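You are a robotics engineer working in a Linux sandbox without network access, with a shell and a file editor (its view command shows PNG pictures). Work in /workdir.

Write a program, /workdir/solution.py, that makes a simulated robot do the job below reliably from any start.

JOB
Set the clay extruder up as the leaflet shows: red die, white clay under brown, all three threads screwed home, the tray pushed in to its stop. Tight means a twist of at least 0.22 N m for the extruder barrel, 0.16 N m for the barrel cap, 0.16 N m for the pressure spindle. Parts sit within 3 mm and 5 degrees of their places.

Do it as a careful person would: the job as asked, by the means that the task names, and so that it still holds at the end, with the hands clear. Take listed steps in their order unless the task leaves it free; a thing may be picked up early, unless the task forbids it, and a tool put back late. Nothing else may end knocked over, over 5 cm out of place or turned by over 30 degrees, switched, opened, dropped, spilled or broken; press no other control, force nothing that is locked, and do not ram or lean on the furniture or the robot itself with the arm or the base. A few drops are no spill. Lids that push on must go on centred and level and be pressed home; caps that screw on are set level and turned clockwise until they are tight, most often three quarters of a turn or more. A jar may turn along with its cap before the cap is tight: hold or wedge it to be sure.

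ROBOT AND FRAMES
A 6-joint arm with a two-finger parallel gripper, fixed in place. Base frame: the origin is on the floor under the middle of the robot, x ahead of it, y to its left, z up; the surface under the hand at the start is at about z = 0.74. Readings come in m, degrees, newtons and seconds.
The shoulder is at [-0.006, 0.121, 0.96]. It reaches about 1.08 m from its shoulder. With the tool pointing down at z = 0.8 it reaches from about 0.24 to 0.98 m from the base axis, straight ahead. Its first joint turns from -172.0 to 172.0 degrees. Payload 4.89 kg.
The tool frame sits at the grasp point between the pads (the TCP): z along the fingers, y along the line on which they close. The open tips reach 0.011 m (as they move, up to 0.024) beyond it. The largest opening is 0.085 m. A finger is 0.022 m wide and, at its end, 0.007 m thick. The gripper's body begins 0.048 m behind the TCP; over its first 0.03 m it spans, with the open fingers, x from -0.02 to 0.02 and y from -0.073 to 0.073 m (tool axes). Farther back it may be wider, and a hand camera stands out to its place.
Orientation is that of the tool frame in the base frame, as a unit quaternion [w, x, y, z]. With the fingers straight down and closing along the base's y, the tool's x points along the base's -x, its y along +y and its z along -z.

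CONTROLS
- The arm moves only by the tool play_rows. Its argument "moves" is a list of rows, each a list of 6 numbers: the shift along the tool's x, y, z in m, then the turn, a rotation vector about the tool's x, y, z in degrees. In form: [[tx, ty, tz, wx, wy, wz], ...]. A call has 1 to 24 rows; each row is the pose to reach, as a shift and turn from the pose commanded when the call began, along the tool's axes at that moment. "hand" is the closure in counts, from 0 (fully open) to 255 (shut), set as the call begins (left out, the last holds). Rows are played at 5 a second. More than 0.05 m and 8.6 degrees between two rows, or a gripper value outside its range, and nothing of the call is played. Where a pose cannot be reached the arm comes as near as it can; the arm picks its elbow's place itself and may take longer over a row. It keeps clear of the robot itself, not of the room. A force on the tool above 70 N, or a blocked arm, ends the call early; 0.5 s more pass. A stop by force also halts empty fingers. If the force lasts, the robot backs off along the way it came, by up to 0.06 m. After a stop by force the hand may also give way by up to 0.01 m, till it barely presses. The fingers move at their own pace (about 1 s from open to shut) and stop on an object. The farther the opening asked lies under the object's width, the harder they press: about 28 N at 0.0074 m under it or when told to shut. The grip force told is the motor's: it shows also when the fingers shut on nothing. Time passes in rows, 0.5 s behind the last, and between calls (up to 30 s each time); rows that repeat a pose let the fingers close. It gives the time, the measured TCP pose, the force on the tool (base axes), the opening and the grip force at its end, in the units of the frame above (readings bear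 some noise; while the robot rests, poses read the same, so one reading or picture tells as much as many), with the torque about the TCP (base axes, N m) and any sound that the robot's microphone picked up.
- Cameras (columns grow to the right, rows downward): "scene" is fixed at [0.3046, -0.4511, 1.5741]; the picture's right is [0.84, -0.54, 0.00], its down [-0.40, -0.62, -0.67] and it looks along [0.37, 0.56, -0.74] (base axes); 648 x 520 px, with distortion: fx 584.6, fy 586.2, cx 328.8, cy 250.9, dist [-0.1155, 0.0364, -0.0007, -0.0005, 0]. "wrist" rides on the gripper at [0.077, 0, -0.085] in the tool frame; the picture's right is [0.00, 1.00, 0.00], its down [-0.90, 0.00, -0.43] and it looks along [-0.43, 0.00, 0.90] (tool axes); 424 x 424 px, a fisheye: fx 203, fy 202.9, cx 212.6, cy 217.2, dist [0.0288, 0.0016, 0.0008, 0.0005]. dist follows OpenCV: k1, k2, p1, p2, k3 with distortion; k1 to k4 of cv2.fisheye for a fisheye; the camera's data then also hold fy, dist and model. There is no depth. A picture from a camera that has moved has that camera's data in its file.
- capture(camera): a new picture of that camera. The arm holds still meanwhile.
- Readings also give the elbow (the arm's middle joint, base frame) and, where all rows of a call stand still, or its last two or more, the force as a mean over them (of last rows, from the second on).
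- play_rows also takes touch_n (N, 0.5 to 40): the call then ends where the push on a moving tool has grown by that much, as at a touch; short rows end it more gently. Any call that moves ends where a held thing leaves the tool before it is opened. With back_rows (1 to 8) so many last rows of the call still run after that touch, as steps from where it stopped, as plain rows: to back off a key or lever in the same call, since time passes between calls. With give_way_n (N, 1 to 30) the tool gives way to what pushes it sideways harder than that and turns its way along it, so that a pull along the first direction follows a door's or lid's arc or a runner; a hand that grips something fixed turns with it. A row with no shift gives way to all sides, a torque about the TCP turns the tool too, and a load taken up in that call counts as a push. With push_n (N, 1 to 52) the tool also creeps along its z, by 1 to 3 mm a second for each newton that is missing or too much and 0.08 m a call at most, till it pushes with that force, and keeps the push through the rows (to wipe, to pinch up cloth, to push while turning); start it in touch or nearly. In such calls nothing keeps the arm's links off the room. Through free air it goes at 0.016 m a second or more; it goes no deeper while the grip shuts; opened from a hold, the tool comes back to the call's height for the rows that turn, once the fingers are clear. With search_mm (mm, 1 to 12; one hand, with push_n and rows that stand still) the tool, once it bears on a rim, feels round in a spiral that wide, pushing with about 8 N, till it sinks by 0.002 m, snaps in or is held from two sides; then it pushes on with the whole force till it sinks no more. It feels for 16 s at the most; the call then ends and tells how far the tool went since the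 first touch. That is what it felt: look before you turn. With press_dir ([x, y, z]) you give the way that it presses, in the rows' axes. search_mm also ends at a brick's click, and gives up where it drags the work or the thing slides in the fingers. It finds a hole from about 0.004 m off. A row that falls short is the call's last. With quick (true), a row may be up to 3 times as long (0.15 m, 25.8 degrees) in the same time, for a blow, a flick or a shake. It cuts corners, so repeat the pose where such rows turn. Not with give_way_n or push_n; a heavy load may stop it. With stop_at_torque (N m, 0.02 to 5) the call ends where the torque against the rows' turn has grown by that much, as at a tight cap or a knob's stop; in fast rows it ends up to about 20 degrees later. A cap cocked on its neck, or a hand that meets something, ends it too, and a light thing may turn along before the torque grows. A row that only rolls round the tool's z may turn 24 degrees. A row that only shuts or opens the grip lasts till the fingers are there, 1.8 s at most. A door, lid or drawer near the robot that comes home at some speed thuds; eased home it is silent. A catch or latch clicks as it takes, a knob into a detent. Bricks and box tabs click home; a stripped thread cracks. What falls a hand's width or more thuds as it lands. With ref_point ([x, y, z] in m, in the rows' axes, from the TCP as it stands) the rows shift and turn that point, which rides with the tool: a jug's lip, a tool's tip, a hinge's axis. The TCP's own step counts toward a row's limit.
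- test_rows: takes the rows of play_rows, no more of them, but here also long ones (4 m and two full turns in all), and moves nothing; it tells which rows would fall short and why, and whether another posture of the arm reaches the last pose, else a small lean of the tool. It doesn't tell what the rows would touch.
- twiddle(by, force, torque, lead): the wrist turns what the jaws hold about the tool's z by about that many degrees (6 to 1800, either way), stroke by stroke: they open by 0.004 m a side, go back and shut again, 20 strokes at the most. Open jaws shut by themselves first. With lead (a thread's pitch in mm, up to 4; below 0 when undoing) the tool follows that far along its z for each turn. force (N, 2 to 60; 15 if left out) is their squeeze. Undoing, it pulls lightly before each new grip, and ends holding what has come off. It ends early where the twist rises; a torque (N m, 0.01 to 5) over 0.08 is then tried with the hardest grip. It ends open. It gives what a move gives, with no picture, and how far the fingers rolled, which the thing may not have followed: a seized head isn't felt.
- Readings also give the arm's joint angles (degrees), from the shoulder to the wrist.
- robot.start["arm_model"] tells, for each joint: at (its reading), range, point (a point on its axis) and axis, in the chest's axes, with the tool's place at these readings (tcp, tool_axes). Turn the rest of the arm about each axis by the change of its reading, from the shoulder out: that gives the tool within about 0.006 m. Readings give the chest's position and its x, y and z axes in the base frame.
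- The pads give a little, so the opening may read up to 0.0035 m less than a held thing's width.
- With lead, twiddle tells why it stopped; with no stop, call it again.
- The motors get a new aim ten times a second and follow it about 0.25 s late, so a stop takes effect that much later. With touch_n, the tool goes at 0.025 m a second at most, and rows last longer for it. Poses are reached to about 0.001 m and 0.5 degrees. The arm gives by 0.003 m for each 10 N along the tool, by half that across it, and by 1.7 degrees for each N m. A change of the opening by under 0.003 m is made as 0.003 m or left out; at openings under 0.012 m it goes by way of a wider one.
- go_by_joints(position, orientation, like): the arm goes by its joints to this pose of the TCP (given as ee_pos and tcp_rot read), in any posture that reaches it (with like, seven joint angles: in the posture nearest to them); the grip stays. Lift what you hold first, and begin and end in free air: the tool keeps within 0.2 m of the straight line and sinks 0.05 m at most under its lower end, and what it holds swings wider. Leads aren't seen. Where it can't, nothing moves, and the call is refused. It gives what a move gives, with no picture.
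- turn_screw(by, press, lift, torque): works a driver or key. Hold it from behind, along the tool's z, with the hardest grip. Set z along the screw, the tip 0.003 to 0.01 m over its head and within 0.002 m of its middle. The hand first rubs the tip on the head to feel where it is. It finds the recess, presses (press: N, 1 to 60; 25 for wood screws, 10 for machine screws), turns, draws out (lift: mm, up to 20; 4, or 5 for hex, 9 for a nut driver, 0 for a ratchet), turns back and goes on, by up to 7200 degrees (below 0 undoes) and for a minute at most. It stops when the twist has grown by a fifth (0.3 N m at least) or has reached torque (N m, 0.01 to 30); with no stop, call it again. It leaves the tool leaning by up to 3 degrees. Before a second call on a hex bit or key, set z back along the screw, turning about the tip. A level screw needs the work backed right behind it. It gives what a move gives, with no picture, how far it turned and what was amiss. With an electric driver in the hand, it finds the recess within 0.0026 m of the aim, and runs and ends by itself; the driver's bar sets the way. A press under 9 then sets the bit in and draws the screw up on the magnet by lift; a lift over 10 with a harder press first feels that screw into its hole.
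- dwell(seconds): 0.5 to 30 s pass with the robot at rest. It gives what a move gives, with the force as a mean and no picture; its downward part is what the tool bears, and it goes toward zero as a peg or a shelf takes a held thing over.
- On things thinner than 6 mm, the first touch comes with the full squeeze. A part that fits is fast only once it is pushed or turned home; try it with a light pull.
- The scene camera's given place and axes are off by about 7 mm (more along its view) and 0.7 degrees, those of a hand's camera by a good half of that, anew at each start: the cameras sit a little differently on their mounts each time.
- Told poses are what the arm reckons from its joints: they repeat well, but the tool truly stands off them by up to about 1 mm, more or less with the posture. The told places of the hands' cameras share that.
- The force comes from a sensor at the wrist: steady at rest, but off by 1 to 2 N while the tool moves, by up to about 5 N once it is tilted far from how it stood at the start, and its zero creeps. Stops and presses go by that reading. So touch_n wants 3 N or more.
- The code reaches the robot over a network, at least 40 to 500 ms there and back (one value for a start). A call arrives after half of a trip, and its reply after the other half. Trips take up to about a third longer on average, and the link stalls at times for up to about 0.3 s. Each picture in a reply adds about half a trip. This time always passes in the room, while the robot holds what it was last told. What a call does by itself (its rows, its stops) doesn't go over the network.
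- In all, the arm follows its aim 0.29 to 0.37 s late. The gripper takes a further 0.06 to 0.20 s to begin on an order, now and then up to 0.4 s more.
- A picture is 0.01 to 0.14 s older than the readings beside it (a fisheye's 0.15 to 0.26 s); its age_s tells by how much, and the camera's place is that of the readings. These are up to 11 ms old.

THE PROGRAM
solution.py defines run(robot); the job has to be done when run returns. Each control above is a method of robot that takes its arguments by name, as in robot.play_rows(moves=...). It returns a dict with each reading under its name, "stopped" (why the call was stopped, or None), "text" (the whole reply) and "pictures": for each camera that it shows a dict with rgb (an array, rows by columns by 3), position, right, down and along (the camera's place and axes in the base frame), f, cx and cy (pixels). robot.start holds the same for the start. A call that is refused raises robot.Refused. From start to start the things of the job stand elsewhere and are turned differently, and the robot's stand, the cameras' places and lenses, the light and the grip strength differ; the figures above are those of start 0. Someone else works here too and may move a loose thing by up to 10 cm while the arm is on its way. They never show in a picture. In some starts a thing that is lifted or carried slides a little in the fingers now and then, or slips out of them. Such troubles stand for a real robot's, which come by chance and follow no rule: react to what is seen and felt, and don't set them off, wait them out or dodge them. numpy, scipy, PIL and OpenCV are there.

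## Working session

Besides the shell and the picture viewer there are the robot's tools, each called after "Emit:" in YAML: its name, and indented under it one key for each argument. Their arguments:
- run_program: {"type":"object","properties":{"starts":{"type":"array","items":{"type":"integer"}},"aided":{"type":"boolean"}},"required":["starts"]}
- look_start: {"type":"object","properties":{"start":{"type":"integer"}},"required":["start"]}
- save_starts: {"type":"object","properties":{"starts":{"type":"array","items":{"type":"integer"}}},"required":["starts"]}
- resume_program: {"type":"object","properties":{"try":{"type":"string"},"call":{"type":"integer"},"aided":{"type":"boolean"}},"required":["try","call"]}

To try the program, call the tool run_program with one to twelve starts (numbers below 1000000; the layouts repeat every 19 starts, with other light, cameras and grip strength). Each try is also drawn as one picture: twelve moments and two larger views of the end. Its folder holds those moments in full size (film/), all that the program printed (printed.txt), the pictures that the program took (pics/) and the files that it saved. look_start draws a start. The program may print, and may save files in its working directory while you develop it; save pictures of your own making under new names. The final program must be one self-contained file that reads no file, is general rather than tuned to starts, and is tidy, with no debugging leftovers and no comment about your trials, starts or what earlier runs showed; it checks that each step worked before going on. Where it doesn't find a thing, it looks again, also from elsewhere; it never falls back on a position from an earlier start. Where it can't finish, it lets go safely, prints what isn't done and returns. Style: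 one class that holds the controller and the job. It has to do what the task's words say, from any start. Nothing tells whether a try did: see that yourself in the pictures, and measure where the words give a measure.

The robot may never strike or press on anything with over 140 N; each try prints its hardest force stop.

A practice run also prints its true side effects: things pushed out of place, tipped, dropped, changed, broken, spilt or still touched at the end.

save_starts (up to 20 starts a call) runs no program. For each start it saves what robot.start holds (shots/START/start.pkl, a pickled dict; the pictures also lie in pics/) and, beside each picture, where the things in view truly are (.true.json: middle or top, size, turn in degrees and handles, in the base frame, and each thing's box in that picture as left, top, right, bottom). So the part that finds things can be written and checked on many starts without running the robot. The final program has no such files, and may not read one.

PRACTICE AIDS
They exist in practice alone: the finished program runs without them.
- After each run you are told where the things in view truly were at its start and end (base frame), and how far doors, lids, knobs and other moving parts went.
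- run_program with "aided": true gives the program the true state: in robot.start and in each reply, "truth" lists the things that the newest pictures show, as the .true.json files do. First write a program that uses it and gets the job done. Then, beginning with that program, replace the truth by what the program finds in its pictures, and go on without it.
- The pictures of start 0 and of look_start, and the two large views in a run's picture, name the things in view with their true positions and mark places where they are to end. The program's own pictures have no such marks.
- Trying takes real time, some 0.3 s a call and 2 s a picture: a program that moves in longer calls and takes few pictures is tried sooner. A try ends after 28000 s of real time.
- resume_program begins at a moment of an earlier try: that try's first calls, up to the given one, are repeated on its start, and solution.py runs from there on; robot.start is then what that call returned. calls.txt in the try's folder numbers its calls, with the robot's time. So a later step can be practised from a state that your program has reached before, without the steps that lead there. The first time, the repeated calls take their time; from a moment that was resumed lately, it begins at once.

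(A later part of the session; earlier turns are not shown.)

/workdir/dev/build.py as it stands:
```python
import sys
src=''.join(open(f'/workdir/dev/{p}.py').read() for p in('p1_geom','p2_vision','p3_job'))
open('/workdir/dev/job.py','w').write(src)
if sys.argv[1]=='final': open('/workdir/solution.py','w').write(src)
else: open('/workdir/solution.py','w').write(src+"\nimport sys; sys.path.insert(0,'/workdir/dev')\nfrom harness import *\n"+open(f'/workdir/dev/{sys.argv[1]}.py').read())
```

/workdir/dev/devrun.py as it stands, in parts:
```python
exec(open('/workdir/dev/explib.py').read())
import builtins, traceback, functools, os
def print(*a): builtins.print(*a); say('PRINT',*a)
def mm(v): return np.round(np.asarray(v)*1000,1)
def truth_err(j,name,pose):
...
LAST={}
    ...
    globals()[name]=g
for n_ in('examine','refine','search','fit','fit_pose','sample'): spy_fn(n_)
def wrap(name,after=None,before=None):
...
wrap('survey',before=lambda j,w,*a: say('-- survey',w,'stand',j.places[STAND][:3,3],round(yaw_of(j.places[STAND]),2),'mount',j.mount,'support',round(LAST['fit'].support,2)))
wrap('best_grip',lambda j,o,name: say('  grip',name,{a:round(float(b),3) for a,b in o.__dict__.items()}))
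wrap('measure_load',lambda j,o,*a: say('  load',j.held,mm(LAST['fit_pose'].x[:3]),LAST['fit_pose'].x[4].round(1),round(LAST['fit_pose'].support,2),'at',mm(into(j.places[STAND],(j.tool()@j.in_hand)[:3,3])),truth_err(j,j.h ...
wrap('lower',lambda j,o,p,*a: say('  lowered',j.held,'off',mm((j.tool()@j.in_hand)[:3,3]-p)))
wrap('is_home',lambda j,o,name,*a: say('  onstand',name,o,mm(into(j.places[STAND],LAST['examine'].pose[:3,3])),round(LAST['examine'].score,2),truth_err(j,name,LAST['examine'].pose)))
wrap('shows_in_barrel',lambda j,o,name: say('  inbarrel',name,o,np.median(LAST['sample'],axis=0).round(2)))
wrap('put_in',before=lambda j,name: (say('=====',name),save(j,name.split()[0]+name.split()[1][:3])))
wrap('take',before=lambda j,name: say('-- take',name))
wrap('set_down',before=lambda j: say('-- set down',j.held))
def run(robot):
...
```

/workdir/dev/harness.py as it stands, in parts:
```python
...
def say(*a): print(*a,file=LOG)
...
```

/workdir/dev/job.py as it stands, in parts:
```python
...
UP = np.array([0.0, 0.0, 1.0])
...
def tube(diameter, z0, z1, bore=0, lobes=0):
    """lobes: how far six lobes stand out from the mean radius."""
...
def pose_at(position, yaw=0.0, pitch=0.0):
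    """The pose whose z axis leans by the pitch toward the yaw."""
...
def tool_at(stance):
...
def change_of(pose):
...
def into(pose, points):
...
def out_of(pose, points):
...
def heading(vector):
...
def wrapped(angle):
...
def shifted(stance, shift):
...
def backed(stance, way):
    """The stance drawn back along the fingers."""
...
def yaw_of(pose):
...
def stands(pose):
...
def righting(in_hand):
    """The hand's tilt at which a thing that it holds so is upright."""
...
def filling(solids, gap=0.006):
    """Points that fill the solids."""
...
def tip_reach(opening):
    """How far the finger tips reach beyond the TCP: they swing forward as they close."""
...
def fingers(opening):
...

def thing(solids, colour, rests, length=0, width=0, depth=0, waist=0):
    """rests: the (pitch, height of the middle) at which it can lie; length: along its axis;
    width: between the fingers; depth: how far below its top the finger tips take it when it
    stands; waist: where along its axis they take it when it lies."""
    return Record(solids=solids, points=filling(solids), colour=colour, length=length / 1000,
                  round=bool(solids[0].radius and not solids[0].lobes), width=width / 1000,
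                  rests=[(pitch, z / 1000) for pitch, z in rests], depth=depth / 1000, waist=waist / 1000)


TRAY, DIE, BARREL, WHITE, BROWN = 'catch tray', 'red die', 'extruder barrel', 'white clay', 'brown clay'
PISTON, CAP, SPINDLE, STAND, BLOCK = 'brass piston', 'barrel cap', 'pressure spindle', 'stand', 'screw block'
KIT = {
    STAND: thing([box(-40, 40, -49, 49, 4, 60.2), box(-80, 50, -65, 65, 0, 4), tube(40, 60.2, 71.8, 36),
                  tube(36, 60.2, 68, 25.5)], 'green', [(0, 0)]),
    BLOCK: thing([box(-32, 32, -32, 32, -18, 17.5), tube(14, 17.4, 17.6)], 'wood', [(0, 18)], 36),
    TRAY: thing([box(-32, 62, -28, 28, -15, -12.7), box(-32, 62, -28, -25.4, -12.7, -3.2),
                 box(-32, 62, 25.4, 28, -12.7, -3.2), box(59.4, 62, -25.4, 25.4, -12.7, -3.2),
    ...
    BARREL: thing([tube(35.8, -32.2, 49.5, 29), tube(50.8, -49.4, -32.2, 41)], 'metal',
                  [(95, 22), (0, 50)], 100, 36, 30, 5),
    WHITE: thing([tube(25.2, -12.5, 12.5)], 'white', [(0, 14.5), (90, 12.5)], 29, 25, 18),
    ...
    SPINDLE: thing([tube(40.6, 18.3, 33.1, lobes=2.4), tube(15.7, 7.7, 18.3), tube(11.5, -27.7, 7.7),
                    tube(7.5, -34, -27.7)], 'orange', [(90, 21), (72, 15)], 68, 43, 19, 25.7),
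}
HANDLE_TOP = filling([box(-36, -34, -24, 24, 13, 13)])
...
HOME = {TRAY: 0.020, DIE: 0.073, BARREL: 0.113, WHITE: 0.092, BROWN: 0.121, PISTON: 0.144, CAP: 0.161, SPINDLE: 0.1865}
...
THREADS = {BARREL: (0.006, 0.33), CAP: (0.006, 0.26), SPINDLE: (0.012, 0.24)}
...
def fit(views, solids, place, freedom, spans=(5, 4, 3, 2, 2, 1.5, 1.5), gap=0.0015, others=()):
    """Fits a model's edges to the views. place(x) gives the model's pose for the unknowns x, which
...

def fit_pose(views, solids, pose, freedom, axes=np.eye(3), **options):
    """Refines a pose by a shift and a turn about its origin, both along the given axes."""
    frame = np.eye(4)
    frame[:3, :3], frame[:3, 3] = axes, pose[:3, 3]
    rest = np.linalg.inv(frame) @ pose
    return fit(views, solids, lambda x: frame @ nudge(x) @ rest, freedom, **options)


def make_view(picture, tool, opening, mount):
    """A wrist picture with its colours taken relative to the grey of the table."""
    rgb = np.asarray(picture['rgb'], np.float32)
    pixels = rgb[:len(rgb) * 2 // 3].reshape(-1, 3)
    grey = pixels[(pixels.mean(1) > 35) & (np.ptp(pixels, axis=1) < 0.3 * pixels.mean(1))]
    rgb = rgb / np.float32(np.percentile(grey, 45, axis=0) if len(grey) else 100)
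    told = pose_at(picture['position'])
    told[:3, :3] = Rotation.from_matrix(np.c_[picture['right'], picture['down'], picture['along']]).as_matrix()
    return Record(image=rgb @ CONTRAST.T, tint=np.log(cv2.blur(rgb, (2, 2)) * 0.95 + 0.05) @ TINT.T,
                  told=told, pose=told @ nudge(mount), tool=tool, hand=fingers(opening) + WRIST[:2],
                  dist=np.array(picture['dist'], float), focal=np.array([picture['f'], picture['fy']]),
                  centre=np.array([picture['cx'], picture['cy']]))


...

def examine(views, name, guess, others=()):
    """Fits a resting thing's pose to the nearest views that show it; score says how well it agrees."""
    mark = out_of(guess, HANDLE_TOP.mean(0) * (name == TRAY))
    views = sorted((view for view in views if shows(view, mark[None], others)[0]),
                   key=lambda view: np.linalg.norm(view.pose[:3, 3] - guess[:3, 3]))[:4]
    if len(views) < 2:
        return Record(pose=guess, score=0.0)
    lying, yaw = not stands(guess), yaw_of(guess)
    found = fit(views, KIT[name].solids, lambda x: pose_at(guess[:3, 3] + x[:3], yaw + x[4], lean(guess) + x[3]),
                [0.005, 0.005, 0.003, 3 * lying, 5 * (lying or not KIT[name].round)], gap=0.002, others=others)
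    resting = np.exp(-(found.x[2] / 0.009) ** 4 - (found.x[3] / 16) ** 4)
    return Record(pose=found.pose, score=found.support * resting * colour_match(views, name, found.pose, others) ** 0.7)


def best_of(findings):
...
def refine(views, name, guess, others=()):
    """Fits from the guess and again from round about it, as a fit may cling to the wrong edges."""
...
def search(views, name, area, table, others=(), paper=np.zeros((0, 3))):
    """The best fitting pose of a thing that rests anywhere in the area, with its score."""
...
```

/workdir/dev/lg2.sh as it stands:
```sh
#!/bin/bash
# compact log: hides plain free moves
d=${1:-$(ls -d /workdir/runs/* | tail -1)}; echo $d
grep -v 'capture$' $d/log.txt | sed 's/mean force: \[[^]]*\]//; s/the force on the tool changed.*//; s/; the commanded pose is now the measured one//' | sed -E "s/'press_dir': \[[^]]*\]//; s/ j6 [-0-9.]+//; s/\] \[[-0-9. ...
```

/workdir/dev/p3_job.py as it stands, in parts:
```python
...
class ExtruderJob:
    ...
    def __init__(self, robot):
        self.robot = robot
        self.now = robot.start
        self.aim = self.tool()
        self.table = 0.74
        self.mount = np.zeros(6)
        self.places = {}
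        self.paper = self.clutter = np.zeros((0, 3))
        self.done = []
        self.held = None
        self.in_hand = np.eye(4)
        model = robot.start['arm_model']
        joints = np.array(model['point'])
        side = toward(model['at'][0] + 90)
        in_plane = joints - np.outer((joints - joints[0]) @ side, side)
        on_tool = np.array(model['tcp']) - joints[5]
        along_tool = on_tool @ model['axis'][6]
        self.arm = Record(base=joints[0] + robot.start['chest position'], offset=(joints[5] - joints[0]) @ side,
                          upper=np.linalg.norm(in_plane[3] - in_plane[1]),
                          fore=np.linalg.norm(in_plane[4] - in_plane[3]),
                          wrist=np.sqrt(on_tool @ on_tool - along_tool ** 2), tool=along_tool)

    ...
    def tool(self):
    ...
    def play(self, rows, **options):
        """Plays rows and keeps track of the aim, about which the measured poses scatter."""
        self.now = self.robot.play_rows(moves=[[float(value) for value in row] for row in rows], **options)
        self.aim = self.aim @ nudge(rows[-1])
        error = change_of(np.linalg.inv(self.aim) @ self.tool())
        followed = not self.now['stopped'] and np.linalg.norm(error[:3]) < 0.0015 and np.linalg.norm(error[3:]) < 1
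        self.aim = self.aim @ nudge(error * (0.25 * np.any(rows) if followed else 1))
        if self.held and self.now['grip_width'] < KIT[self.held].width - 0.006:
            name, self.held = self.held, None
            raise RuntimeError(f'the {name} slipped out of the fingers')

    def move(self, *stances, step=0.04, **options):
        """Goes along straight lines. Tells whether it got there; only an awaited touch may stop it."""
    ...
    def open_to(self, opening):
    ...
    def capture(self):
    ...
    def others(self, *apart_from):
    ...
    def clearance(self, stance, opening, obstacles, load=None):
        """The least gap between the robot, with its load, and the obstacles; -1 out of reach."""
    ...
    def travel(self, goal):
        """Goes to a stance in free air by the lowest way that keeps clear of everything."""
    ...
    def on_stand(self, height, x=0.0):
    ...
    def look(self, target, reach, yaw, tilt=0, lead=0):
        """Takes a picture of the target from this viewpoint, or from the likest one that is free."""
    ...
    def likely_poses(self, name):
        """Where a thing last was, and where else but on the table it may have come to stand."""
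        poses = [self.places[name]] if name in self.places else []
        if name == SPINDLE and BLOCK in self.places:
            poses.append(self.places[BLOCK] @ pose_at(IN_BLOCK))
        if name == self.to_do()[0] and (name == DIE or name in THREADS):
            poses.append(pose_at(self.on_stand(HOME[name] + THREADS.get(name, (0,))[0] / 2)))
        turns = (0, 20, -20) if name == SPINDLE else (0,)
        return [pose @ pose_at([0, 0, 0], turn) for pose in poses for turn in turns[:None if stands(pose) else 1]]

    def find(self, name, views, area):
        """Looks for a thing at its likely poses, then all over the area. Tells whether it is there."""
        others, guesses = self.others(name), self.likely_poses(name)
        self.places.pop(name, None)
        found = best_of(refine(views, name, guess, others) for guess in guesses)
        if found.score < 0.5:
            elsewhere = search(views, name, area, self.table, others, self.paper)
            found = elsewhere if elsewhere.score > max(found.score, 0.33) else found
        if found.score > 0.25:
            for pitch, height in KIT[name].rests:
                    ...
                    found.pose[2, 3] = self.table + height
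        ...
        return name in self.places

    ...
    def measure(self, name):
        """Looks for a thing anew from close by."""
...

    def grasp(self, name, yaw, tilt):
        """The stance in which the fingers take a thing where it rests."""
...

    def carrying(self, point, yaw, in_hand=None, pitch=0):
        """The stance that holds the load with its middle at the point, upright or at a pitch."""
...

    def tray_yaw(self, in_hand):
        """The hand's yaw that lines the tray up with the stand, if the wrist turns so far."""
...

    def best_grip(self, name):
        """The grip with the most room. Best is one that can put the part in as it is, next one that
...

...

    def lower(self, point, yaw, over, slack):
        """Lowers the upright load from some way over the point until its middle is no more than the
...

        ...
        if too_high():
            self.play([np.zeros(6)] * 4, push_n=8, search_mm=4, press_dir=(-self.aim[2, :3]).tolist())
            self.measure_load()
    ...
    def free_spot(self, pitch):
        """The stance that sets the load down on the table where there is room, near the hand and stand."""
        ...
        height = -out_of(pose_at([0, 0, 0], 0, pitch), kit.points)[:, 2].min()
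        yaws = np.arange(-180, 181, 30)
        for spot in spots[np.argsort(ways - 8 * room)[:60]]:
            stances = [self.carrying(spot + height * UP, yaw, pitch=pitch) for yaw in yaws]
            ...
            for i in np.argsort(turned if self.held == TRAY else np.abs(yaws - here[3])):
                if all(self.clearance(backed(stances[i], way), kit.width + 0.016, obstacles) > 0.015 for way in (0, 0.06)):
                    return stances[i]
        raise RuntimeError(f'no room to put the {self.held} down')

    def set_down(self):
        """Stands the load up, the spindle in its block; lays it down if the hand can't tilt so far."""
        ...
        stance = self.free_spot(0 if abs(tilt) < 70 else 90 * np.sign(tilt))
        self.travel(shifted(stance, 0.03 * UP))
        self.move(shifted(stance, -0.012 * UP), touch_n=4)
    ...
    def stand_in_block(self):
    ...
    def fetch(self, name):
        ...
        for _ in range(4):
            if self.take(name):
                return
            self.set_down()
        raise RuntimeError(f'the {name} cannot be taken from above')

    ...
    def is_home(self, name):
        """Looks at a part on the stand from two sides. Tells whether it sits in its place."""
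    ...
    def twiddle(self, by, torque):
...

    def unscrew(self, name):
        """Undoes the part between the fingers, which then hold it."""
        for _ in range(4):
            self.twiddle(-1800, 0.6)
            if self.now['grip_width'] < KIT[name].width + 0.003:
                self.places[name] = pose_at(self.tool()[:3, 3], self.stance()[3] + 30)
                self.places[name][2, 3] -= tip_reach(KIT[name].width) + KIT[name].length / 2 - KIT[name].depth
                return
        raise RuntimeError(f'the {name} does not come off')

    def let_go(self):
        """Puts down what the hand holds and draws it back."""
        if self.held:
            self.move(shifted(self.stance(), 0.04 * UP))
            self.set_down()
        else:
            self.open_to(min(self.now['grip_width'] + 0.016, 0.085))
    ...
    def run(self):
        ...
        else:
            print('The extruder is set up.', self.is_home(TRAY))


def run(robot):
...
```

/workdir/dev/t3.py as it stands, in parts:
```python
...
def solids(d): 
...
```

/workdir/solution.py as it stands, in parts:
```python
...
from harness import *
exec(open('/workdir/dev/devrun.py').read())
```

View /workdir/tmp/a.png

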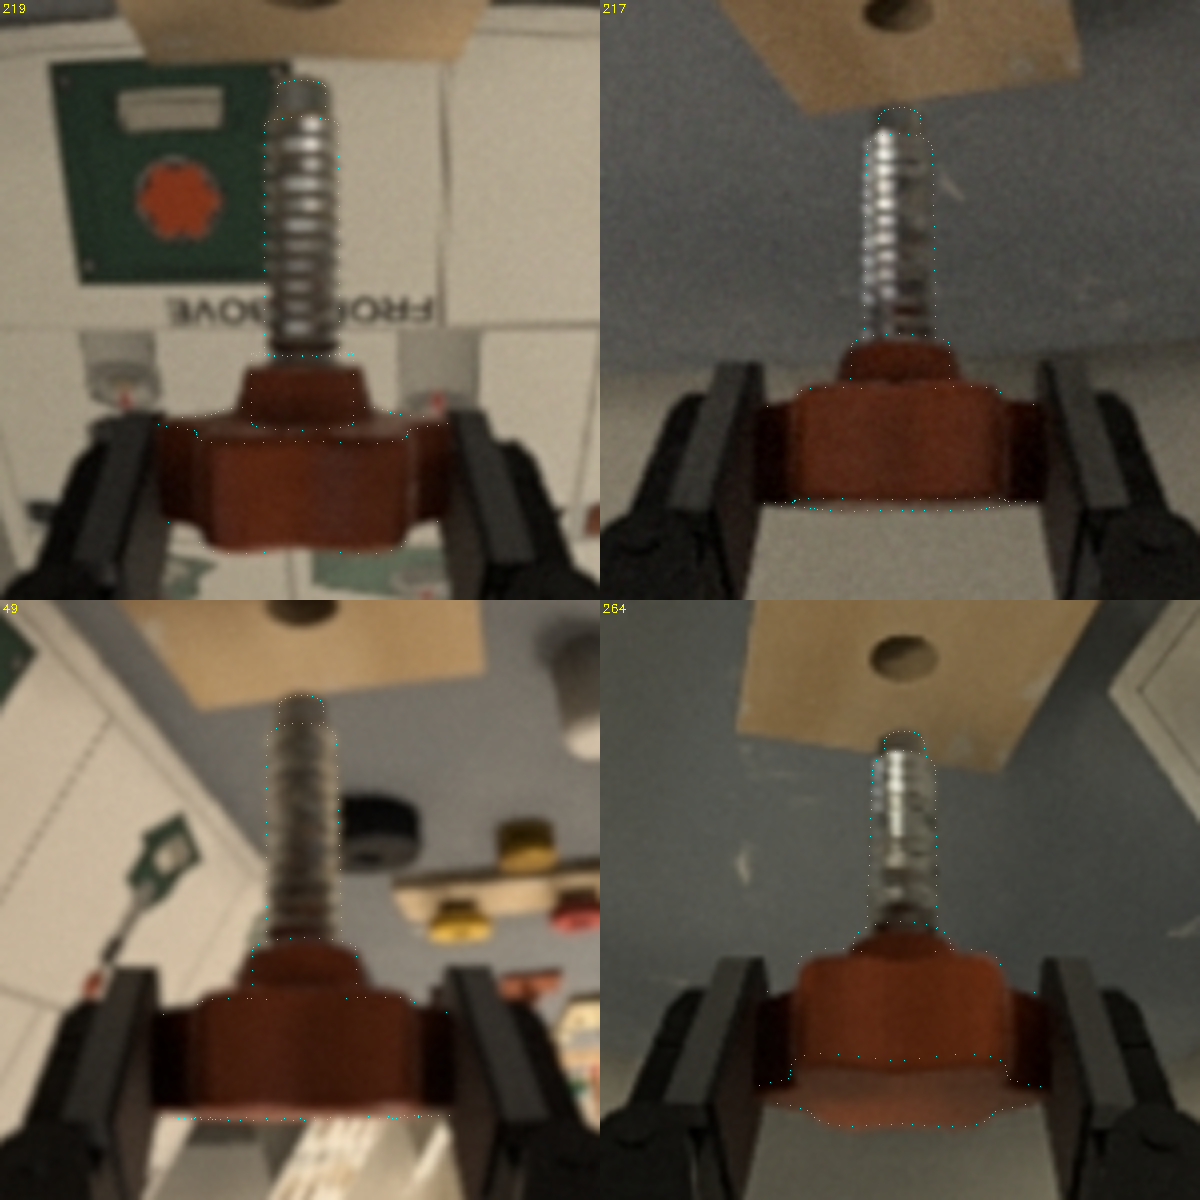

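```bash
cd /workdir && cat > dev/ed.py <<'EOF'
def sub(path, old, new, count=1):
    path='/workdir/dev/'+{1:'p1_geom.py',2:'p2_vision.py',3:'p3_job.py','d':'devrun.py'}[path]
    s=open(path).read()
    assert s.count(old)>=1, (path, old[:80])
    open(path,'w').write(s.replace(old,new,count))
def between_(path, a, b, new):
    path='/workdir/dev/'+{1:'p1_geom.py',2:'p2_vision.py',3:'p3_job.py','d':'devrun.py'}[path]
    s=open(path).read(); i=s.index(a); j=s.index(b,i)
    open(path,'w').write(s[:i]+new+s[j:])
EOF
cd dev && python3 - <<'EOF'
from ed import *
between_(1,"def thing(","TRAY, DIE, BARREL",'''def thing(solids, colour, rests, length=0, width=0, depth=0, holds=()):
    """rests: the (pitch, height of the middle) at which it can lie; length: along its axis;
    width: between the fingers; depth: how far below its top the finger tips take it when it stands;
    holds: the (width, place along its axis) at which they can take it when it lies, the best first."""
    return Record(solids=solids, points=filling(solids), colour=colour, length=length / 1000,
                  round=bool(solids[0].radius and not solids[0].lobes), width=width / 1000,
                  rests=[(pitch, z / 1000) for pitch, z in rests], depth=depth / 1000,
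                  holds=np.array(holds or [(width, 0)]) / 1000)


''')
sub(1,"100, 36, 30, 5)","100, 36, 30, [(36, 5), (36, 32), (36, -16)])")
sub(1,"""tube(7.5, -34, -27.7)], 'orange', [(90, 21), (72, 15)], 68, 43, 19, 25.7),""","""tube(7.5, -34, -27.7)], 'orange', [(90, 21), (72, 15)], 68, 43, 19,
                   [(43, 25.7), (12, -6), (12, -17)]),""")
between_(2,"def fit_pose(","def make_view(","")
sub(2,'''def examine(views, name, guess, others=()):''','''def examine(views, name, guess, others=(), fewest=2):''')
sub(2,"if len(views) < 2:","if len(views) < fewest:")
sub(3,"""        self.held = None
        self.in_hand = np.eye(4)
""","""        self.held = None
        self.held_width = 0.0
        self.in_hand = np.eye(4)
""")
sub(3,"self.now['grip_width'] < KIT[self.held].width - 0.006:","self.now['grip_width'] < self.held_width - 0.006:")
sub(3,"""        turns = (0, 20, -20) if name == SPINDLE else (0,)
        return [pose @ pose_at([0, 0, 0], turn) for pose in poses for turn in turns[:None if stands(pose) else 1]]
""","""        return poses + [pose @ pose_at([0, 0, 0], 30) for pose in poses if name == SPINDLE and stands(pose)]
""")
sub(3,"""        found = best_of(refine(views, name, guess, others) for guess in guesses)
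        if found.score < 0.5:
""","""        found = best_of([])
        for guess in guesses:
            if found.score < 0.5:
                found = best_of([found, refine(views, name, guess, others)])
        if found.score < 0.5:
""")
between_(3,"    def grasp(","    def carrying(",'''    def grasp(self, name, hold, yaw, tilt):
        """The stance in which the fingers take a thing where it rests."""
        kit, pose, along = KIT[name], self.places[name], tool_at([0, 0, 0, yaw, tilt])[:3, 2]
        if stands(pose):
            tips = pose[:3, 3] + (kit.length / 2 - kit.depth) * UP
        else:
            tips = out_of(pose, hold[1] * UP) + 0.012 * along
        too_low = self.table + 0.003 + 0.011 * abs(np.sin(np.radians(tilt))) - tips[2]
        return backed(np.r_[tips, yaw, tilt], tip_reach(hold[0]) + max(too_low, 0) / -along[2])

''')
between_(3,"    def best_grip(","    def lower(",'''    def grips(self, name):
        """The ways to take a part, each with a cost. Best is one that can put it in as it is held,
        next one that can stand it up, last one that can only move it."""
        kit, pose = KIT[name], self.places[name]
        first, step = (0, 180) if name == TRAY or not stands(pose) else (0, 15) if kit.round else (30, 60)
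        yaws = yaw_of(pose) + first + np.arange(-360, 541, step)
        tilts = (0, 15, 30, 38, 45, 52, 60, -15, -30, -38, -45, -52, -60)
        for (spare, hold), yaw, tilt in product(enumerate(kit.holds[:1 if stands(pose) else None]), yaws, tilts):
            turn = abs(yaw - heading(pose[:3, 3]))
            if turn < 190:
                in_hand = np.linalg.inv(tool_at(self.grasp(name, hold, yaw, tilt))) @ pose
                later = abs(righting(in_hand))
                upright = later < 66 and not spare
                ready = later < 1 and (name != TRAY or self.tray_yaw(in_hand) is not None)
                cost = (0 if ready else 8 if upright else 16) + spare + turn / 100 + max(abs(tilt), later * upright) / 10
                for gap in (0.011, 0.006):
                    yield Record(hold=hold, yaw=yaw, tilt=tilt, opening=hold[0] + 2 * gap, upright=upright,
                                 ready=ready, cost=cost)

    def best_grip(self, name):
        """Weighs each grip's cost against the room that it leaves, in millimetres."""
        best, merit, obstacles = None, -np.inf, self.obstacles()
        for grip in sorted(self.grips(name), key=lambda grip: grip.cost):
            if 8 - grip.cost <= merit:
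                break
            stance = self.grasp(name, grip.hold, grip.yaw, grip.tilt)
            room = 1000 * min(self.clearance(backed(stance, way), grip.opening, obstacles) for way in (0, 0.025, 0.05))
            if room > 1.5 and min(room, 8) - grip.cost > merit:
                best, merit = grip, min(room, 8) - grip.cost
        if best is None:
            raise RuntimeError(f'no room to take the {name}')
        return best

    def approach(self, name):
        """Brings the open fingers close to a part, following it if it has moved. Gives the grip."""
        for _ in range(4):
            if name not in self.places:
                raise RuntimeError(f'the {name} is not in sight')
            before, grip = self.places[name], self.best_grip(name)
            self.open_to(grip.opening)
            views = [self.look(before[:3, 3], 0.17, grip.yaw)]
            self.travel(backed(self.grasp(name, grip.hold, grip.yaw, grip.tilt), 0.05))
            views.append(self.capture())
            if self.find(name, views, before[:2, 3:] + (-0.13, 0.13)):
                change = change_of(np.linalg.inv(before) @ self.places[name])
                still_there = examine(views[1:], name, self.places[name], self.others(name), 1).score > 0.2
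                if still_there and np.linalg.norm(change[:3]) < 0.005 and np.linalg.norm(change[3:]) < 8:
                    grip.yaw += wrapped(yaw_of(self.places[name]) - yaw_of(before))
                    return grip
        raise RuntimeError(f'the {name} does not keep its place')

    def take(self, name):
        """Picks a part up, off the stand too. Gives the grip."""
        if name == SPINDLE and name in self.places and not stands(self.places[name]):
            self.measure(BLOCK)
        grip = self.approach(name)
        stance, width = self.grasp(name, grip.hold, grip.yaw, grip.tilt), grip.hold[0]
        self.move(backed(stance, 0.045))
        if not self.move(stance, touch_n=6) and np.linalg.norm((self.stance() - stance)[:3]) > 0.003:
            raise RuntimeError(f'the fingers met something on their way to the {name}')
        self.open_to(width - 0.015)
        if abs(self.now['grip_width'] - width) > 0.005:
            raise RuntimeError(f'the fingers did not close on the {name}')
        self.in_hand = np.linalg.inv(self.tool()) @ self.places[name]
        self.in_hand[1, 3] = 0
        if name in THREADS and np.linalg.norm(self.places[name][:3, 3] - self.on_stand(HOME[name])) < 0.015:
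            self.unscrew(name)
        self.held, self.held_width = name, width
        nose = into(self.places[STAND], out_of(self.places.pop(name), np.array([0.062, 0, 0])))
        if name == TRAY and np.abs(nose[:2]).max() < 0.05:
            lifted = shifted(self.stance(), 0.015 * UP)
            self.move(lifted, shifted(lifted, -(nose[0] + 0.055) * self.places[STAND][:3, 0]), touch_n=10)
        self.move(shifted(self.stance(), 0.05 * UP), step=0.015)
        return grip

    def measure_load(self):
        """Sees how far the load has slid down between the fingers."""
        views, pose = [self.capture()], self.tool() @ self.in_hand
        fits = [fit(views, KIT[self.held].solids, lambda x: pose_at((x[0] - slide) * UP) @ pose, [0.003])
                for slide in (0, 0.004)]
        found = fits[1] if fits[1].support > fits[0].support + 0.05 else fits[0]
        if found.support > 0.3:
            self.in_hand = np.linalg.inv(self.tool()) @ found.pose

''')
sub(3,"push_n=8, search_mm=4","push_n=8, search_mm=5")
sub(3,"""                if all(self.clearance(backed(stances[i], way), kit.width + 0.016, obstacles) > 0.015 for way in (0, 0.06)):
""","""                if min(self.clearance(backed(stances[i], way), opening, obstacles) for way in (0, 0.06)) > 0.015:
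""")
sub(3,"        yaws = np.arange(-180, 181, 30)\n","        yaws, opening = np.arange(-180, 181, 30), self.held_width + 0.016\n")
between_(3,"    def set_down(","        self.travel(shifted(stance, 0.03 * UP))",'''    def set_down(self, upright):
        """Lays the load down or stands it up, the spindle in its block."""
        if upright and self.held == SPINDLE and BLOCK in self.places:
            return self.stand_in_block()
        stance = self.free_spot(0 if upright else 90 * np.sign(righting(self.in_hand)))
''')
sub(3,"""            if self.take(name):
                return
            self.set_down()
""","""            grip = self.take(name)
            if grip.ready:
                return
            self.set_down(grip.upright)
""")
sub(3,"""                self.take(name)
                self.set_down()
""","""                self.set_down(self.take(name).upright)
""")
sub(3,"""            self.move(shifted(self.stance(), 0.04 * UP))
            self.set_down()
""","""            self.move(shifted(self.stance(), 0.04 * UP))
            self.set_down(abs(righting(self.in_hand)) < 25)
""")
between_(3,"    def unscrew(","    def let_go(",'''    def unscrew(self, name):
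        """Undoes the part between the fingers, which then hold it."""
        for _ in range(4):
            self.twiddle(-1800, 0.6)
            if self.now['grip_width'] < KIT[name].width + 0.005:
                return
        raise RuntimeError(f'the {name} does not come off')

''')
sub(3,"""            print('The extruder is set up.', self.is_home(TRAY))
""","""            print('The extruder is set up.', self.is_home(TRAY))
            self.travel(np.r_[self.on_stand(0.3, -0.2), 0, 0])
""")
sub('d',"'fit','fit_pose','sample'","'fit','sample'")
between_('d',"wrap('best_grip'","wrap('lower'","""wrap('best_grip',lambda j,o,name: say('  grip',name,mm(o.hold),*[f'{a} {float(b):.3g}' for a,b in o.__dict__.items() if a!='hold']))
wrap('measure_load',lambda j,o,*a: say('  load',j.held,mm((j.tool()@j.in_hand)[2,3]-LAST['z']),round(LAST['fit'].support,2),'at',mm(into(j.places[STAND],(j.tool()@j.in_hand)[:3,3])),truth_err(j,j.held,j.tool()@j.in_hand)),before=lambda j: LAST.update(z=(j.tool()@j.in_hand)[2,3]))
""")
sub('d',"wrap('set_down',before=lambda j: say('-- set down',j.held))","wrap('set_down',before=lambda j,u: say('-- set down',j.held,u))")
sub('d',"""wrap('put_in',""","""_examine=examine
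def examine(*a,**k):
    o=_examine(*a,**k)
    if len(a)==5: say('  still',round(o.score,2))
    return o
wrap('put_in',""")
EOF
cd .. && python3 dev/build.py e5 && python3 -c "import ast;ast.parse(open('solution.py').read())"; python3 -m pyflakes dev/job.py 2>&1 | head
cat > dev/sum.py <<'EOF'
"""one compact block per run: troubles, odd values"""
import sys,re,glob
for d in sys.argv[1:]:
    L=open(d+'/log.txt').read().split('\n'); out=[]
    for l in L:
        if l.startswith(('PRINT','Traceback','  File')) or re.match(r'\w*Error',l): out.append(l[:170])
        elif 'search_mm' in l: out.append('  search '+re.sub(r'; the commanded.*','',l[l.find('the tool went'):])[30:130])
        elif l.startswith('  load') and 'err' in l:
            e=[float(x) for x in re.search(r'err \[([^]]*)\]',l)[1].split()]
            if max(map(abs,e))>2.2 or abs(float(re.search(r' (-?[\d.]+) [\d.]+ at',l)[1]))>2.5 or int(l.split()[-1])>3: out.append(l)
        elif l.startswith('  find') and ('False' in l or ('err' in l and max(abs(float(x)) for x in re.search(r'err \[([^]]*)\]',l)[1].split())>4)): out.append(l[:170])
        elif l.startswith('  onstand') and ('False' in l): out.append(l)
        elif l.startswith('  inbarrel') and 'False' in l: out.append(l)
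        elif l.startswith('  still') and float(l.split()[1])<0.3: out.append(l)
        elif re.search(r'stopped in row \d+: (?!the force on the tool changed|it sank)',l) and 'touch_n' not in l: out.append(l[:60]+' ... '+l[l.find('stopped'):][:100])
    takes=[l[8:].split()[-1] for l in L if l.startswith('-- take')]
    rolled=[re.search(r'rolled: ([-\d.]+)',l)[1][:-2] for l in L if 'rolled' in l]
    print('##',d,'takes',len(takes),'grips',sum(l.startswith('  grip') for l in L),'rolled',*rolled); print('\n'.join(out))
EOF
```

```text
python3.13: No module named pyflakes
```

Emit:
run_program:
  starts: [6,15,4,5,7,8]
  aided: true

```text
start 6: the program ran to its end; ended at 778 s after 252 calls; force stops 0; side effects: none; picture: runs/020_start6/film.png
truly, at the start (base frame, m): star die middle [0.732, 0.235, 0.762], turned -95.0 degrees; white clay roll middle [0.607, -0.148, 0.754], turned -105.0 degrees; brown clay roll middle [0.499, 0.055, 0.754], turned -125.0 degrees; brass piston middle [0.723, -0.014, 0.748], turned 45.0 degrees; catch tray middle [0.558, 0.313, 0.755], turned 115.0 degrees; extruder barrel middle [0.828, 0.396, 0.762], turned 156.0 degrees; barrel cap middle [0.8, 0.097, 0.75], turned 175.0 degrees; pressure spindle middle [0.583, 0.118, 0.766], turned 133.0 degrees; square die middle [0.668, 0.241, 0.762], turned -95.0 degrees; roof beam middle [0.632, 0.477, 0.759], turned 0.0 degrees; roof beam middle [0.632, 0.515, 0.759], turned 0.0 degrees; die board middle [0.732, 0.235, 0.749], turned -95.0 degrees; ribbed drying board middle [0.632, 0.515, 0.747], turned -90.0 degrees; roof beam middle [0.632, 0.553, 0.759], turned 0.0 degrees; coil die middle [0.796, 0.229, 0.762], turned -95.0 degrees; flat roof middle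 [0.755, 0.515, 0.75], turned -90.0 degrees
truly, at the end (base frame, m): catch tray middle [0.654, 0.074, 0.76], turned -90.0 degrees; extruder barrel middle [0.665, 0.075, 0.853], turned 16.0 degrees; barrel cap middle [0.665, 0.075, 0.901], turned -68.0 degrees; pressure spindle middle [0.665, 0.075, 0.927], turned -129.0 degrees; square die middle [0.668, 0.241, 0.762], turned -95.0 degrees; die board middle [0.732, 0.235, 0.749], turned -95.0 degrees
The extruder is set up. True

start 15: the program ran to its end; ended at 808 s after 237 calls; force stops 0; side effects: none; picture: runs/020_start15/film.png
truly, at the start (base frame, m): star die middle [0.676, 0.249, 0.762], turned -86.0 degrees; white clay roll middle [0.558, -0.03, 0.754], turned -41.0 degrees; brown clay roll middle [0.707, 0.071, 0.754], turned 98.0 degrees; brass piston middle [0.546, -0.093, 0.748], turned -69.0 degrees; catch tray middle [0.63, 0.391, 0.755], turned 63.0 degrees; extruder barrel middle [0.76, 0.403, 0.762], turned 1.0 degrees; barrel cap middle [0.578, -0.176, 0.75], turned 105.0 degrees; pressure spindle middle [0.553, 0.177, 0.761], turned -48.0 degrees; screw block middle [0.76, -0.095, 0.758], turned -90.0 degrees
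truly, at the end (base frame, m): catch tray middle [0.604, 0.076, 0.76], turned -90.0 degrees; extruder barrel middle [0.615, 0.075, 0.853], turned 4.0 degrees; barrel cap middle [0.615, 0.075, 0.901], turned -115.0 degrees; pressure spindle middle [0.615, 0.075, 0.927], turned 128.0 degrees; square die middle [0.612, 0.245, 0.762], turned -86.0 degrees; die board middle [0.676, 0.249, 0.749], turned -86.0 degrees
The extruder is set up. True

start 4: the program ran to its end; ended at 846 s after 278 calls; force stops 0; side effects: none; picture: runs/020_start4/film.png
truly, at the start (base frame, m): star die middle [0.773, 0.24, 0.762], turned -94.0 degrees; white clay roll middle [0.784, 0.147, 0.754], turned 118.0 degrees; brown clay roll middle [0.82, -0.016, 0.754], turned -130.0 degrees; brass piston middle [0.446, -0.014, 0.748], turned -41.0 degrees; catch tray middle [0.499, 0.083, 0.755], turned 14.0 degrees; extruder barrel middle [0.735, 0.372, 0.762], turned -124.0 degrees; barrel cap middle [0.695, -0.201, 0.75], turned -130.0 degrees; pressure spindle middle [0.65, -0.053, 0.761], turned 38.0 degrees
truly, at the end (base frame, m): catch tray middle [0.654, 0.075, 0.76], turned -91.0 degrees; extruder barrel middle [0.665, 0.075, 0.853], turned 179.0 degrees; barrel cap middle [0.665, 0.075, 0.901], turned 4.0 degrees; pressure spindle middle [0.665, 0.075, 0.927], turned 178.0 degrees; square die middle [0.709, 0.245, 0.762], turned -94.0 degrees
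Trouble with the catch tray: the catch tray slipped out of the fingers
Trouble with the catch tray: the catch tray is not in sight
The extruder is set up. True

start 5: the program ran to its end; ended at 844 s after 265 calls; force stops 0; side effects: none; picture: runs/020_start5/film.png
truly, at the start (base frame, m): star die middle [0.688, 0.121, 0.762], turned -85.0 degrees; white clay roll middle [0.758, -0.012, 0.754], turned 69.0 degrees; brown clay roll middle [0.708, -0.028, 0.754], turned -46.0 degrees; brass piston middle [0.693, -0.146, 0.748], turned -60.0 degrees; catch tray middle [0.443, 0.025, 0.755], turned -127.0 degrees; extruder barrel middle [0.765, 0.222, 0.762], turned 4.0 degrees; barrel cap middle [0.75, -0.34, 0.75], turned -130.0 degrees; pressure spindle middle [0.599, -0.163, 0.761], turned -45.0 degrees
truly, at the end (base frame, m): catch tray middle [0.604, -0.074, 0.763], turned -90.0 degrees; extruder barrel middle [0.615, -0.075, 0.853], turned -126.0 degrees; barrel cap middle [0.615, -0.075, 0.901], turned 9.0 degrees; pressure spindle middle [0.615, -0.075, 0.927], turned 112.0 degrees; square die middle [0.625, 0.115, 0.762], turned -85.0 degrees; die board middle [0.688, 0.121, 0.749], turned -85.0 degrees
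Trouble with the catch tray: the catch tray is not in sight
Trouble with the extruder barrel: no room to put the extruder barrel down
The extruder is set up. False

start 7: the program ran to its end; ended at 563 s after 253 calls; force stops 0; side effects: none; picture: runs/020_start7/film.png
truly, at the start (base frame, m): star die middle [0.574, 0.119, 0.762], turned -95.0 degrees; white clay roll middle [0.419, -0.077, 0.754], turned -22.0 degrees; brown clay roll middle [0.77, -0.13, 0.754], turned -84.0 degrees; brass piston middle [0.655, -0.178, 0.748], turned -130.0 degrees; catch tray middle [0.755, 0.19, 0.755], turned -136.0 degrees; extruder barrel middle [0.746, -0.008, 0.762], turned 32.0 degrees; barrel cap middle [0.629, -0.294, 0.75], turned 96.0 degrees; pressure spindle middle [0.493, -0.031, 0.755], turned 28.0 degrees; square die middle [0.51, 0.124, 0.762], turned -95.0 degrees; coil die middle [0.637, 0.113, 0.762], turned -95.0 degrees; die board middle [0.574, 0.119, 0.749], turned -95.0 degrees; screw block middle [0.76, -0.245, 0.758], turned -90.0 degrees; extruder leaflet middle [0.938, -0.056, 0.873], turned -89.0 degrees; roof beam middle [0.582, 0.327, 0.759], turned 0.0 degrees
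truly, at the end (base frame, m): star die middle [0.615, -0.075, 0.813], turned -108.0 degrees; white clay roll middle [0.419, -0.077, 0.754], turned -22.0 degrees; brown clay roll middle [0.77, -0.13, 0.754], turned -84.0 degrees; brass piston middle [0.655, -0.178, 0.748], turned -130.0 degrees; catch tray middle [0.604, -0.075, 0.76], turned -90.0 degrees; extruder barrel middle [0.718, 0.045, 0.762], turned 100.0 degrees; barrel cap middle [0.629, -0.294, 0.75], turned 96.0 degrees; pressure spindle middle [0.76, -0.247, 0.782], turned 60.0 degrees; coil die middle [0.637, 0.113, 0.762], turned -95.0 degrees; die board middle [0.574, 0.119, 0.749], turned -95.0 degrees; extruder leaflet middle [0.938, -0.056, 0.873], turned -89.0 degrees; square die middle [0.51, 0.124, 0.762], turned -95.0 degrees; screw block middle [0.76, -0.246, 0.758], turned -90.0 degrees; clay cactus middle [0.785, 0.37, 0.774], turned -90.0 degrees; flat roof middle [0.705, 0.365, 0.75], turned -90.0 degrees; roof beam middle [0.582, 0.327, 0.759], turned 0.0 degrees
Trouble with the extruder barrel: no room to put the extruder barrel down
Trouble with the extruder barrel: no room to put the extruder barrel down
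Trouble with the extruder barrel: no room to put the extruder barrel down
Trouble with the extruder barrel: no room to put the extruder barrel down
Trouble with the extruder barrel: no room to put the extruder barrel down
Trouble with the extruder barrel: no room to put the extruder barrel down
Not done: extruder barrel, white clay, brown clay, brass piston, barrel cap, pressure spindle

start 8: the program ran to its end; ended at 759 s after 238 calls; force stops 0; side effects: none; picture: runs/020_start8/film.png
truly, at the start (base frame, m): star die middle [0.587, 0.213, 0.762], turned -111.0 degrees; white clay roll middle [0.644, -0.191, 0.754], turned -111.0 degrees; brown clay roll middle [0.637, -0.103, 0.754], turned -108.0 degrees; brass piston middle [0.524, -0.044, 0.748], turned 128.0 degrees; catch tray middle [0.781, -0.003, 0.755], turned 14.0 degrees; extruder barrel middle [0.756, 0.295, 0.762], turned -139.0 degrees; barrel cap middle [0.725, -0.289, 0.75], turned -113.0 degrees; pressure spindle middle [0.598, -0.27, 0.761], turned 60.0 degrees; square die middle [0.528, 0.236, 0.762], turned -111.0 degrees; die board middle [0.587, 0.213, 0.749], turned -111.0 degrees
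truly, at the end (base frame, m): catch tray middle [0.654, 0.025, 0.76], turned -90.0 degrees; extruder barrel middle [0.665, 0.025, 0.853], turned 147.0 degrees; barrel cap middle [0.665, 0.025, 0.901], turned 19.0 degrees; pressure spindle middle [0.665, 0.025, 0.927], turned 180.0 degrees; square die middle [0.528, 0.236, 0.762], turned -111.0 degrees; die board middle [0.587, 0.213, 0.749], turned -111.0 degrees; coil die middle [0.647, 0.19, 0.762], turned -111.0 degrees
Trouble with the catch tray: the catch tray is not in sight
The extruder is set up. True
```

```bash
cd /workdir; python3 dev/sum.py runs/020_* | awk '!s[$0]++' | cut -c1-170
```

```text
## runs/020_start15 takes 11 grips 12 rolled 920 489 0 812 920 900 80
PRINT The extruder is set up. True
## runs/020_start4 takes 12 grips 15 rolled 815 789 920 900 82
44 play 15  t 99.5 [0.525, 0.0727, 0.8044] j6 -66.8 F [-1.1, ... stopped in row 6: the held thing left the tool; the commanded pose is now the measured one
PRINT Trouble with the catch tray: the catch tray slipped out of the fingers
  find extruder barrel True [0.49, 0.49, 0.36] [ 70.6 296.4  19.3] -122 97 err [ 5.  -1.7 -3.4] ang 3
  find catch tray False [0.22, 0.22, 0.22]
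PRINT Trouble with the catch tray: the catch tray is not in sight
  find catch tray True [0.42, 0.42] [-237.3   25.1   15. ] -99 0 err [ 4.2 23.1 -0.7] ang 0
  find pressure spindle True [0.39, 0.02, 0.0, 0.39, 0.33] [ -10.4 -126.1   17.5] -52 90 err [ 3.2  1.9 -4.2] ang 0
  find extruder barrel True [0.56] [ 75.1 294.9  16.8] -123 101 err [ 9.4 -3.2 -5.9] ang 6
  still 0.26
  load red die -1.5 0.91 at [-0.4 -0.1 96.1] err [ 0.8 -0.2 -2.6] ang 0
  load brown clay -1.3 0.77 at [  0.3  -0.3 198. ] err [ 0.6  0.6 -2.7] ang 0
## runs/020_start5 takes 12 grips 12 rolled 867 0 810 920 900 78
  find catch tray False [0.17, 0.17, 0.14]
PRINT Trouble with the extruder barrel: no room to put the extruder barrel down
  load pressure spindle -2.7 0.89 at [ 146.2 -169.5   89.5] err [ 0.3  1.7 -2.9] ang 1
  onstand catch tray False [-21.6  -1.2  18.6] 0.52 err [ 1.3 -1.2 -4.8] ang 6
PRINT The extruder is set up. False
## runs/020_start6 takes 12 grips 13 rolled 839 813 920 900 81
  load brass piston -1.8 0.95 at [  0.    0.  191.8] err [ 1.1  0.2 -2.8] ang 0
## runs/020_start7 takes 10 grips 10 rolled
  load pressure spindle -4.4 0.53 at [ 145.8 -169.2   87.5] err [ 0.9 -0.2 -0.3] ang 3
  find screw block True [0.38, 0.16, 0.16] [ 145.5 -163.7   18. ] 90 0 err [0.6 6.3 0.2] ang 0
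  find screw block True [0.37, 0.16, 0.16] [ 144.7 -163.8   18. ] -270 0 err [-0.2  6.2  0.2] ang 0
PRINT Not done: extruder barrel, white clay, brown clay, brass piston, barrel cap, pressure spindle
## runs/020_start8 takes 11 grips 11 rolled 814 788 920 900 81
  find catch tray False [0.15, 0.25, 0.25]
  load brass piston 1.1 0.27 at [ -0.2   0.3 194.1] err [ 1.2  0.1 -3.6] ang 0
  load pressure spindle 2.6 0.19 at [  0.   -0.2 229.5] err [ 0.3 -0.5  0.9] ang 0
```

```bash
cd /workdir && dev/lg2.sh runs/020_start5 | sed -n '/===== catch/,/===== red/p' | grep -v -E "find (red|white|brown|brass|barrel|press|extr|screw)" | cut -c1-200; dev/lg2.sh runs/020_start15 | sed -n '/load extruder/,/===== white/p' | cut -c1-220;  dev/lg2.sh runs/020_start7 | sed -n '/===== extruder/,/-- survey/p' | cut -c1-200 | head -20
```

```text
===== catch tray
-- take catch tray
  grip catch tray [56.  0.] yaw -37.1 tilt 0 opening 0.078 upright 1 ready 1 cost 0.414
  find catch tray False [0.17, 0.17, 0.14]
PRINT Trouble with the catch tray: the catch tray is not in sight
-- survey 0.0 stand [ 0.6149 -0.074   0.7396] -0.28 mount [ 0.0048  0.0027 -0.001  -0.3932 -0.25   -0.0829] support 0.33
  find catch tray True [0.53, 0.53] [-133.1  182.8   15. ] -43 0 err [-0.4  0.3 -0.4] ang 0
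===== catch tray
-- take catch tray
  grip catch tray [56.  0.] yaw -42.6 tilt 0 opening 0.078 upright 1 ready 1 cost 0.554
  find catch tray True [0.56] [-132.9  183.4   15. ] -43 0 err [-0.3  0.9 -0.4] ang 0
  still 0.37
61 play 3 {'touch_n': 6} t 145.6 [0.4828, 0.11, 0.7621] F [-0.2, 0.0, 0.2] w 0.0784 0.0
62 play 2 {'hand': 132} t 147.4 [0.4828, 0.11, 0.7623] F [0.0, -0.2, 0.6] w 0.056 37.0 
65 play 3 {'touch_n': 5} t 155.2 [0.5499, -0.0732, 0.7906] F [-0.3, -0.1, -0.1] w 0.056 37.1
66 play 2 {'touch_n': 4} t 157.0 [0.5505, -0.0732, 0.7733] F [0.1, -0.2, 1.1] w 0.056 36.7 stopped in row 2: 
71 play 2 {'touch_n': 5} t 165.9 [0.488, -0.074, 0.788] F [-0.7, -0.7, -0.2] w 0.02 0.1
72 play 3 {'touch_n': 6} t 169.0 [0.5379, -0.0732, 0.787] F [-1.6, -0.9, -0.3] w 0.02 0.1 stopped in row 3: 
===== red die
  load extruder barrel -1.1 0.64 at [ -0.6  -0.3 145.2] err [-0.9  0.7 -0.6] ang 0
117 play 2 {'touch_n': 4} t 232.6 [0.6146, 0.0756, 0.9018] F [0.3, 0.0, 0.0] w 0.0348 20.2 stopped in row 2: 
  lowered extruder barrel off [-0.3 -0.3 -1.4]
118 play 11 {'push_n': 6, 'stop_at_torque': 0.2} t 235.6 [0.6152, 0.0755, 0.9013] F [0.0, -1.5, 3.8] w 0.0348 19.4
119 play 11 {'push_n': 6, 'stop_at_torque': 0.2} t 238.6 [0.6146, 0.0752, 0.9003] F [0.0, -0.7, 3.5] w 0.0348 20.2
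120 twid 0 {'by': 1800, 'force': 28, 'torque': 0.33, 'lead': 2.0} t 305.9 [0.6152, 0.0755, 0.898] F [-0.4, 0.0, 0.2] w 0.0524 0.0  fingers rolled: 920.0 strokes: 6
121 twid 0 {'by': 1800, 'force': 28, 'torque': 0.33, 'lead': 2.0} t 373.2 [0.615, 0.0745, 0.8988] F [0.3, -0.2, 0.0] w 0.0536 0.0  fingers rolled: 489.0 strokes: 7
122 twid 0 {'by': 1800, 'force': 28, 'torque': 0.33, 'lead': 2.0} t 386.6 [0.6148, 0.0743, 0.899] F [0.4, 0.1, -0.7] w 0.0529 0.1  fingers rolled: 0.0 strokes: 2 stopped: the twist at the wrist rose to the torque asked f
===== white clay
===== extruder barrel
-- take extruder barrel
  grip extruder barrel [36.  5.] yaw 32 tilt 0 opening 0.058 upright 0 ready 0 cost 16.3
  find extruder barrel True [0.69] [130.9  67.9  21.3] 32 95 err [ 1.4 -0.  -0.5] ang 0
  still 0.73
98 play 3 {'touch_n': 6} t 221.9 [0.7515, -0.0056, 0.7721] F [-0.6, 0.2, 0.6] w 0.0583 0.2
99 play 2 {'hand': 192} t 223.8 [0.7515, -0.0055, 0.7721] F [0.1, 0.7, 1.0] w 0.0355 22.9 
-- set down extruder barrel False
102 play 3 {'touch_n': 4} t 230.0 [0.7202, 0.0471, 0.7753] F [-0.6, 0.0, -1.2] w 0.0355 22.5 stopped in row 2: 
-- take extruder barrel
  grip extruder barrel [36.  5.] yaw 30.1 tilt -30 opening 0.058 upright 1 ready 0 cost 14.3
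  find extruder barrel True [0.62] [ 99.6 123.5  21.5] 29 96 err [ 0.4 -0.2 -0.3] ang 48
  still 0.61
111 play 3 {'touch_n': 6} t 244.8 [0.7253, 0.0531, 0.7704] F [0.2, 0.0, 0.9] w 0.058 0.1
112 play 2 {'hand': 192} t 246.8 [0.7254, 0.0532, 0.7706] F [0.5, 0.1, 1.4] w 0.0355 22.7 
-- set down extruder barrel True
PRINT Trouble with the extruder barrel: no room to put the extruder barrel down
-- set down extruder barrel False
116 play 3 {'touch_n': 4} t 256.8 [0.7244, 0.0501, 0.7747] F [-0.3, 0.2, -0.3] w 0.0352 23.0 stopped in row 2: 
-- survey 0.0 stand [ 0.6161 -0.0751  0.7402] -0.35 mount [ 0.0023 -0.0011 -0.0058 -0.3836 -0.1091  0.0476] support 0.67
```

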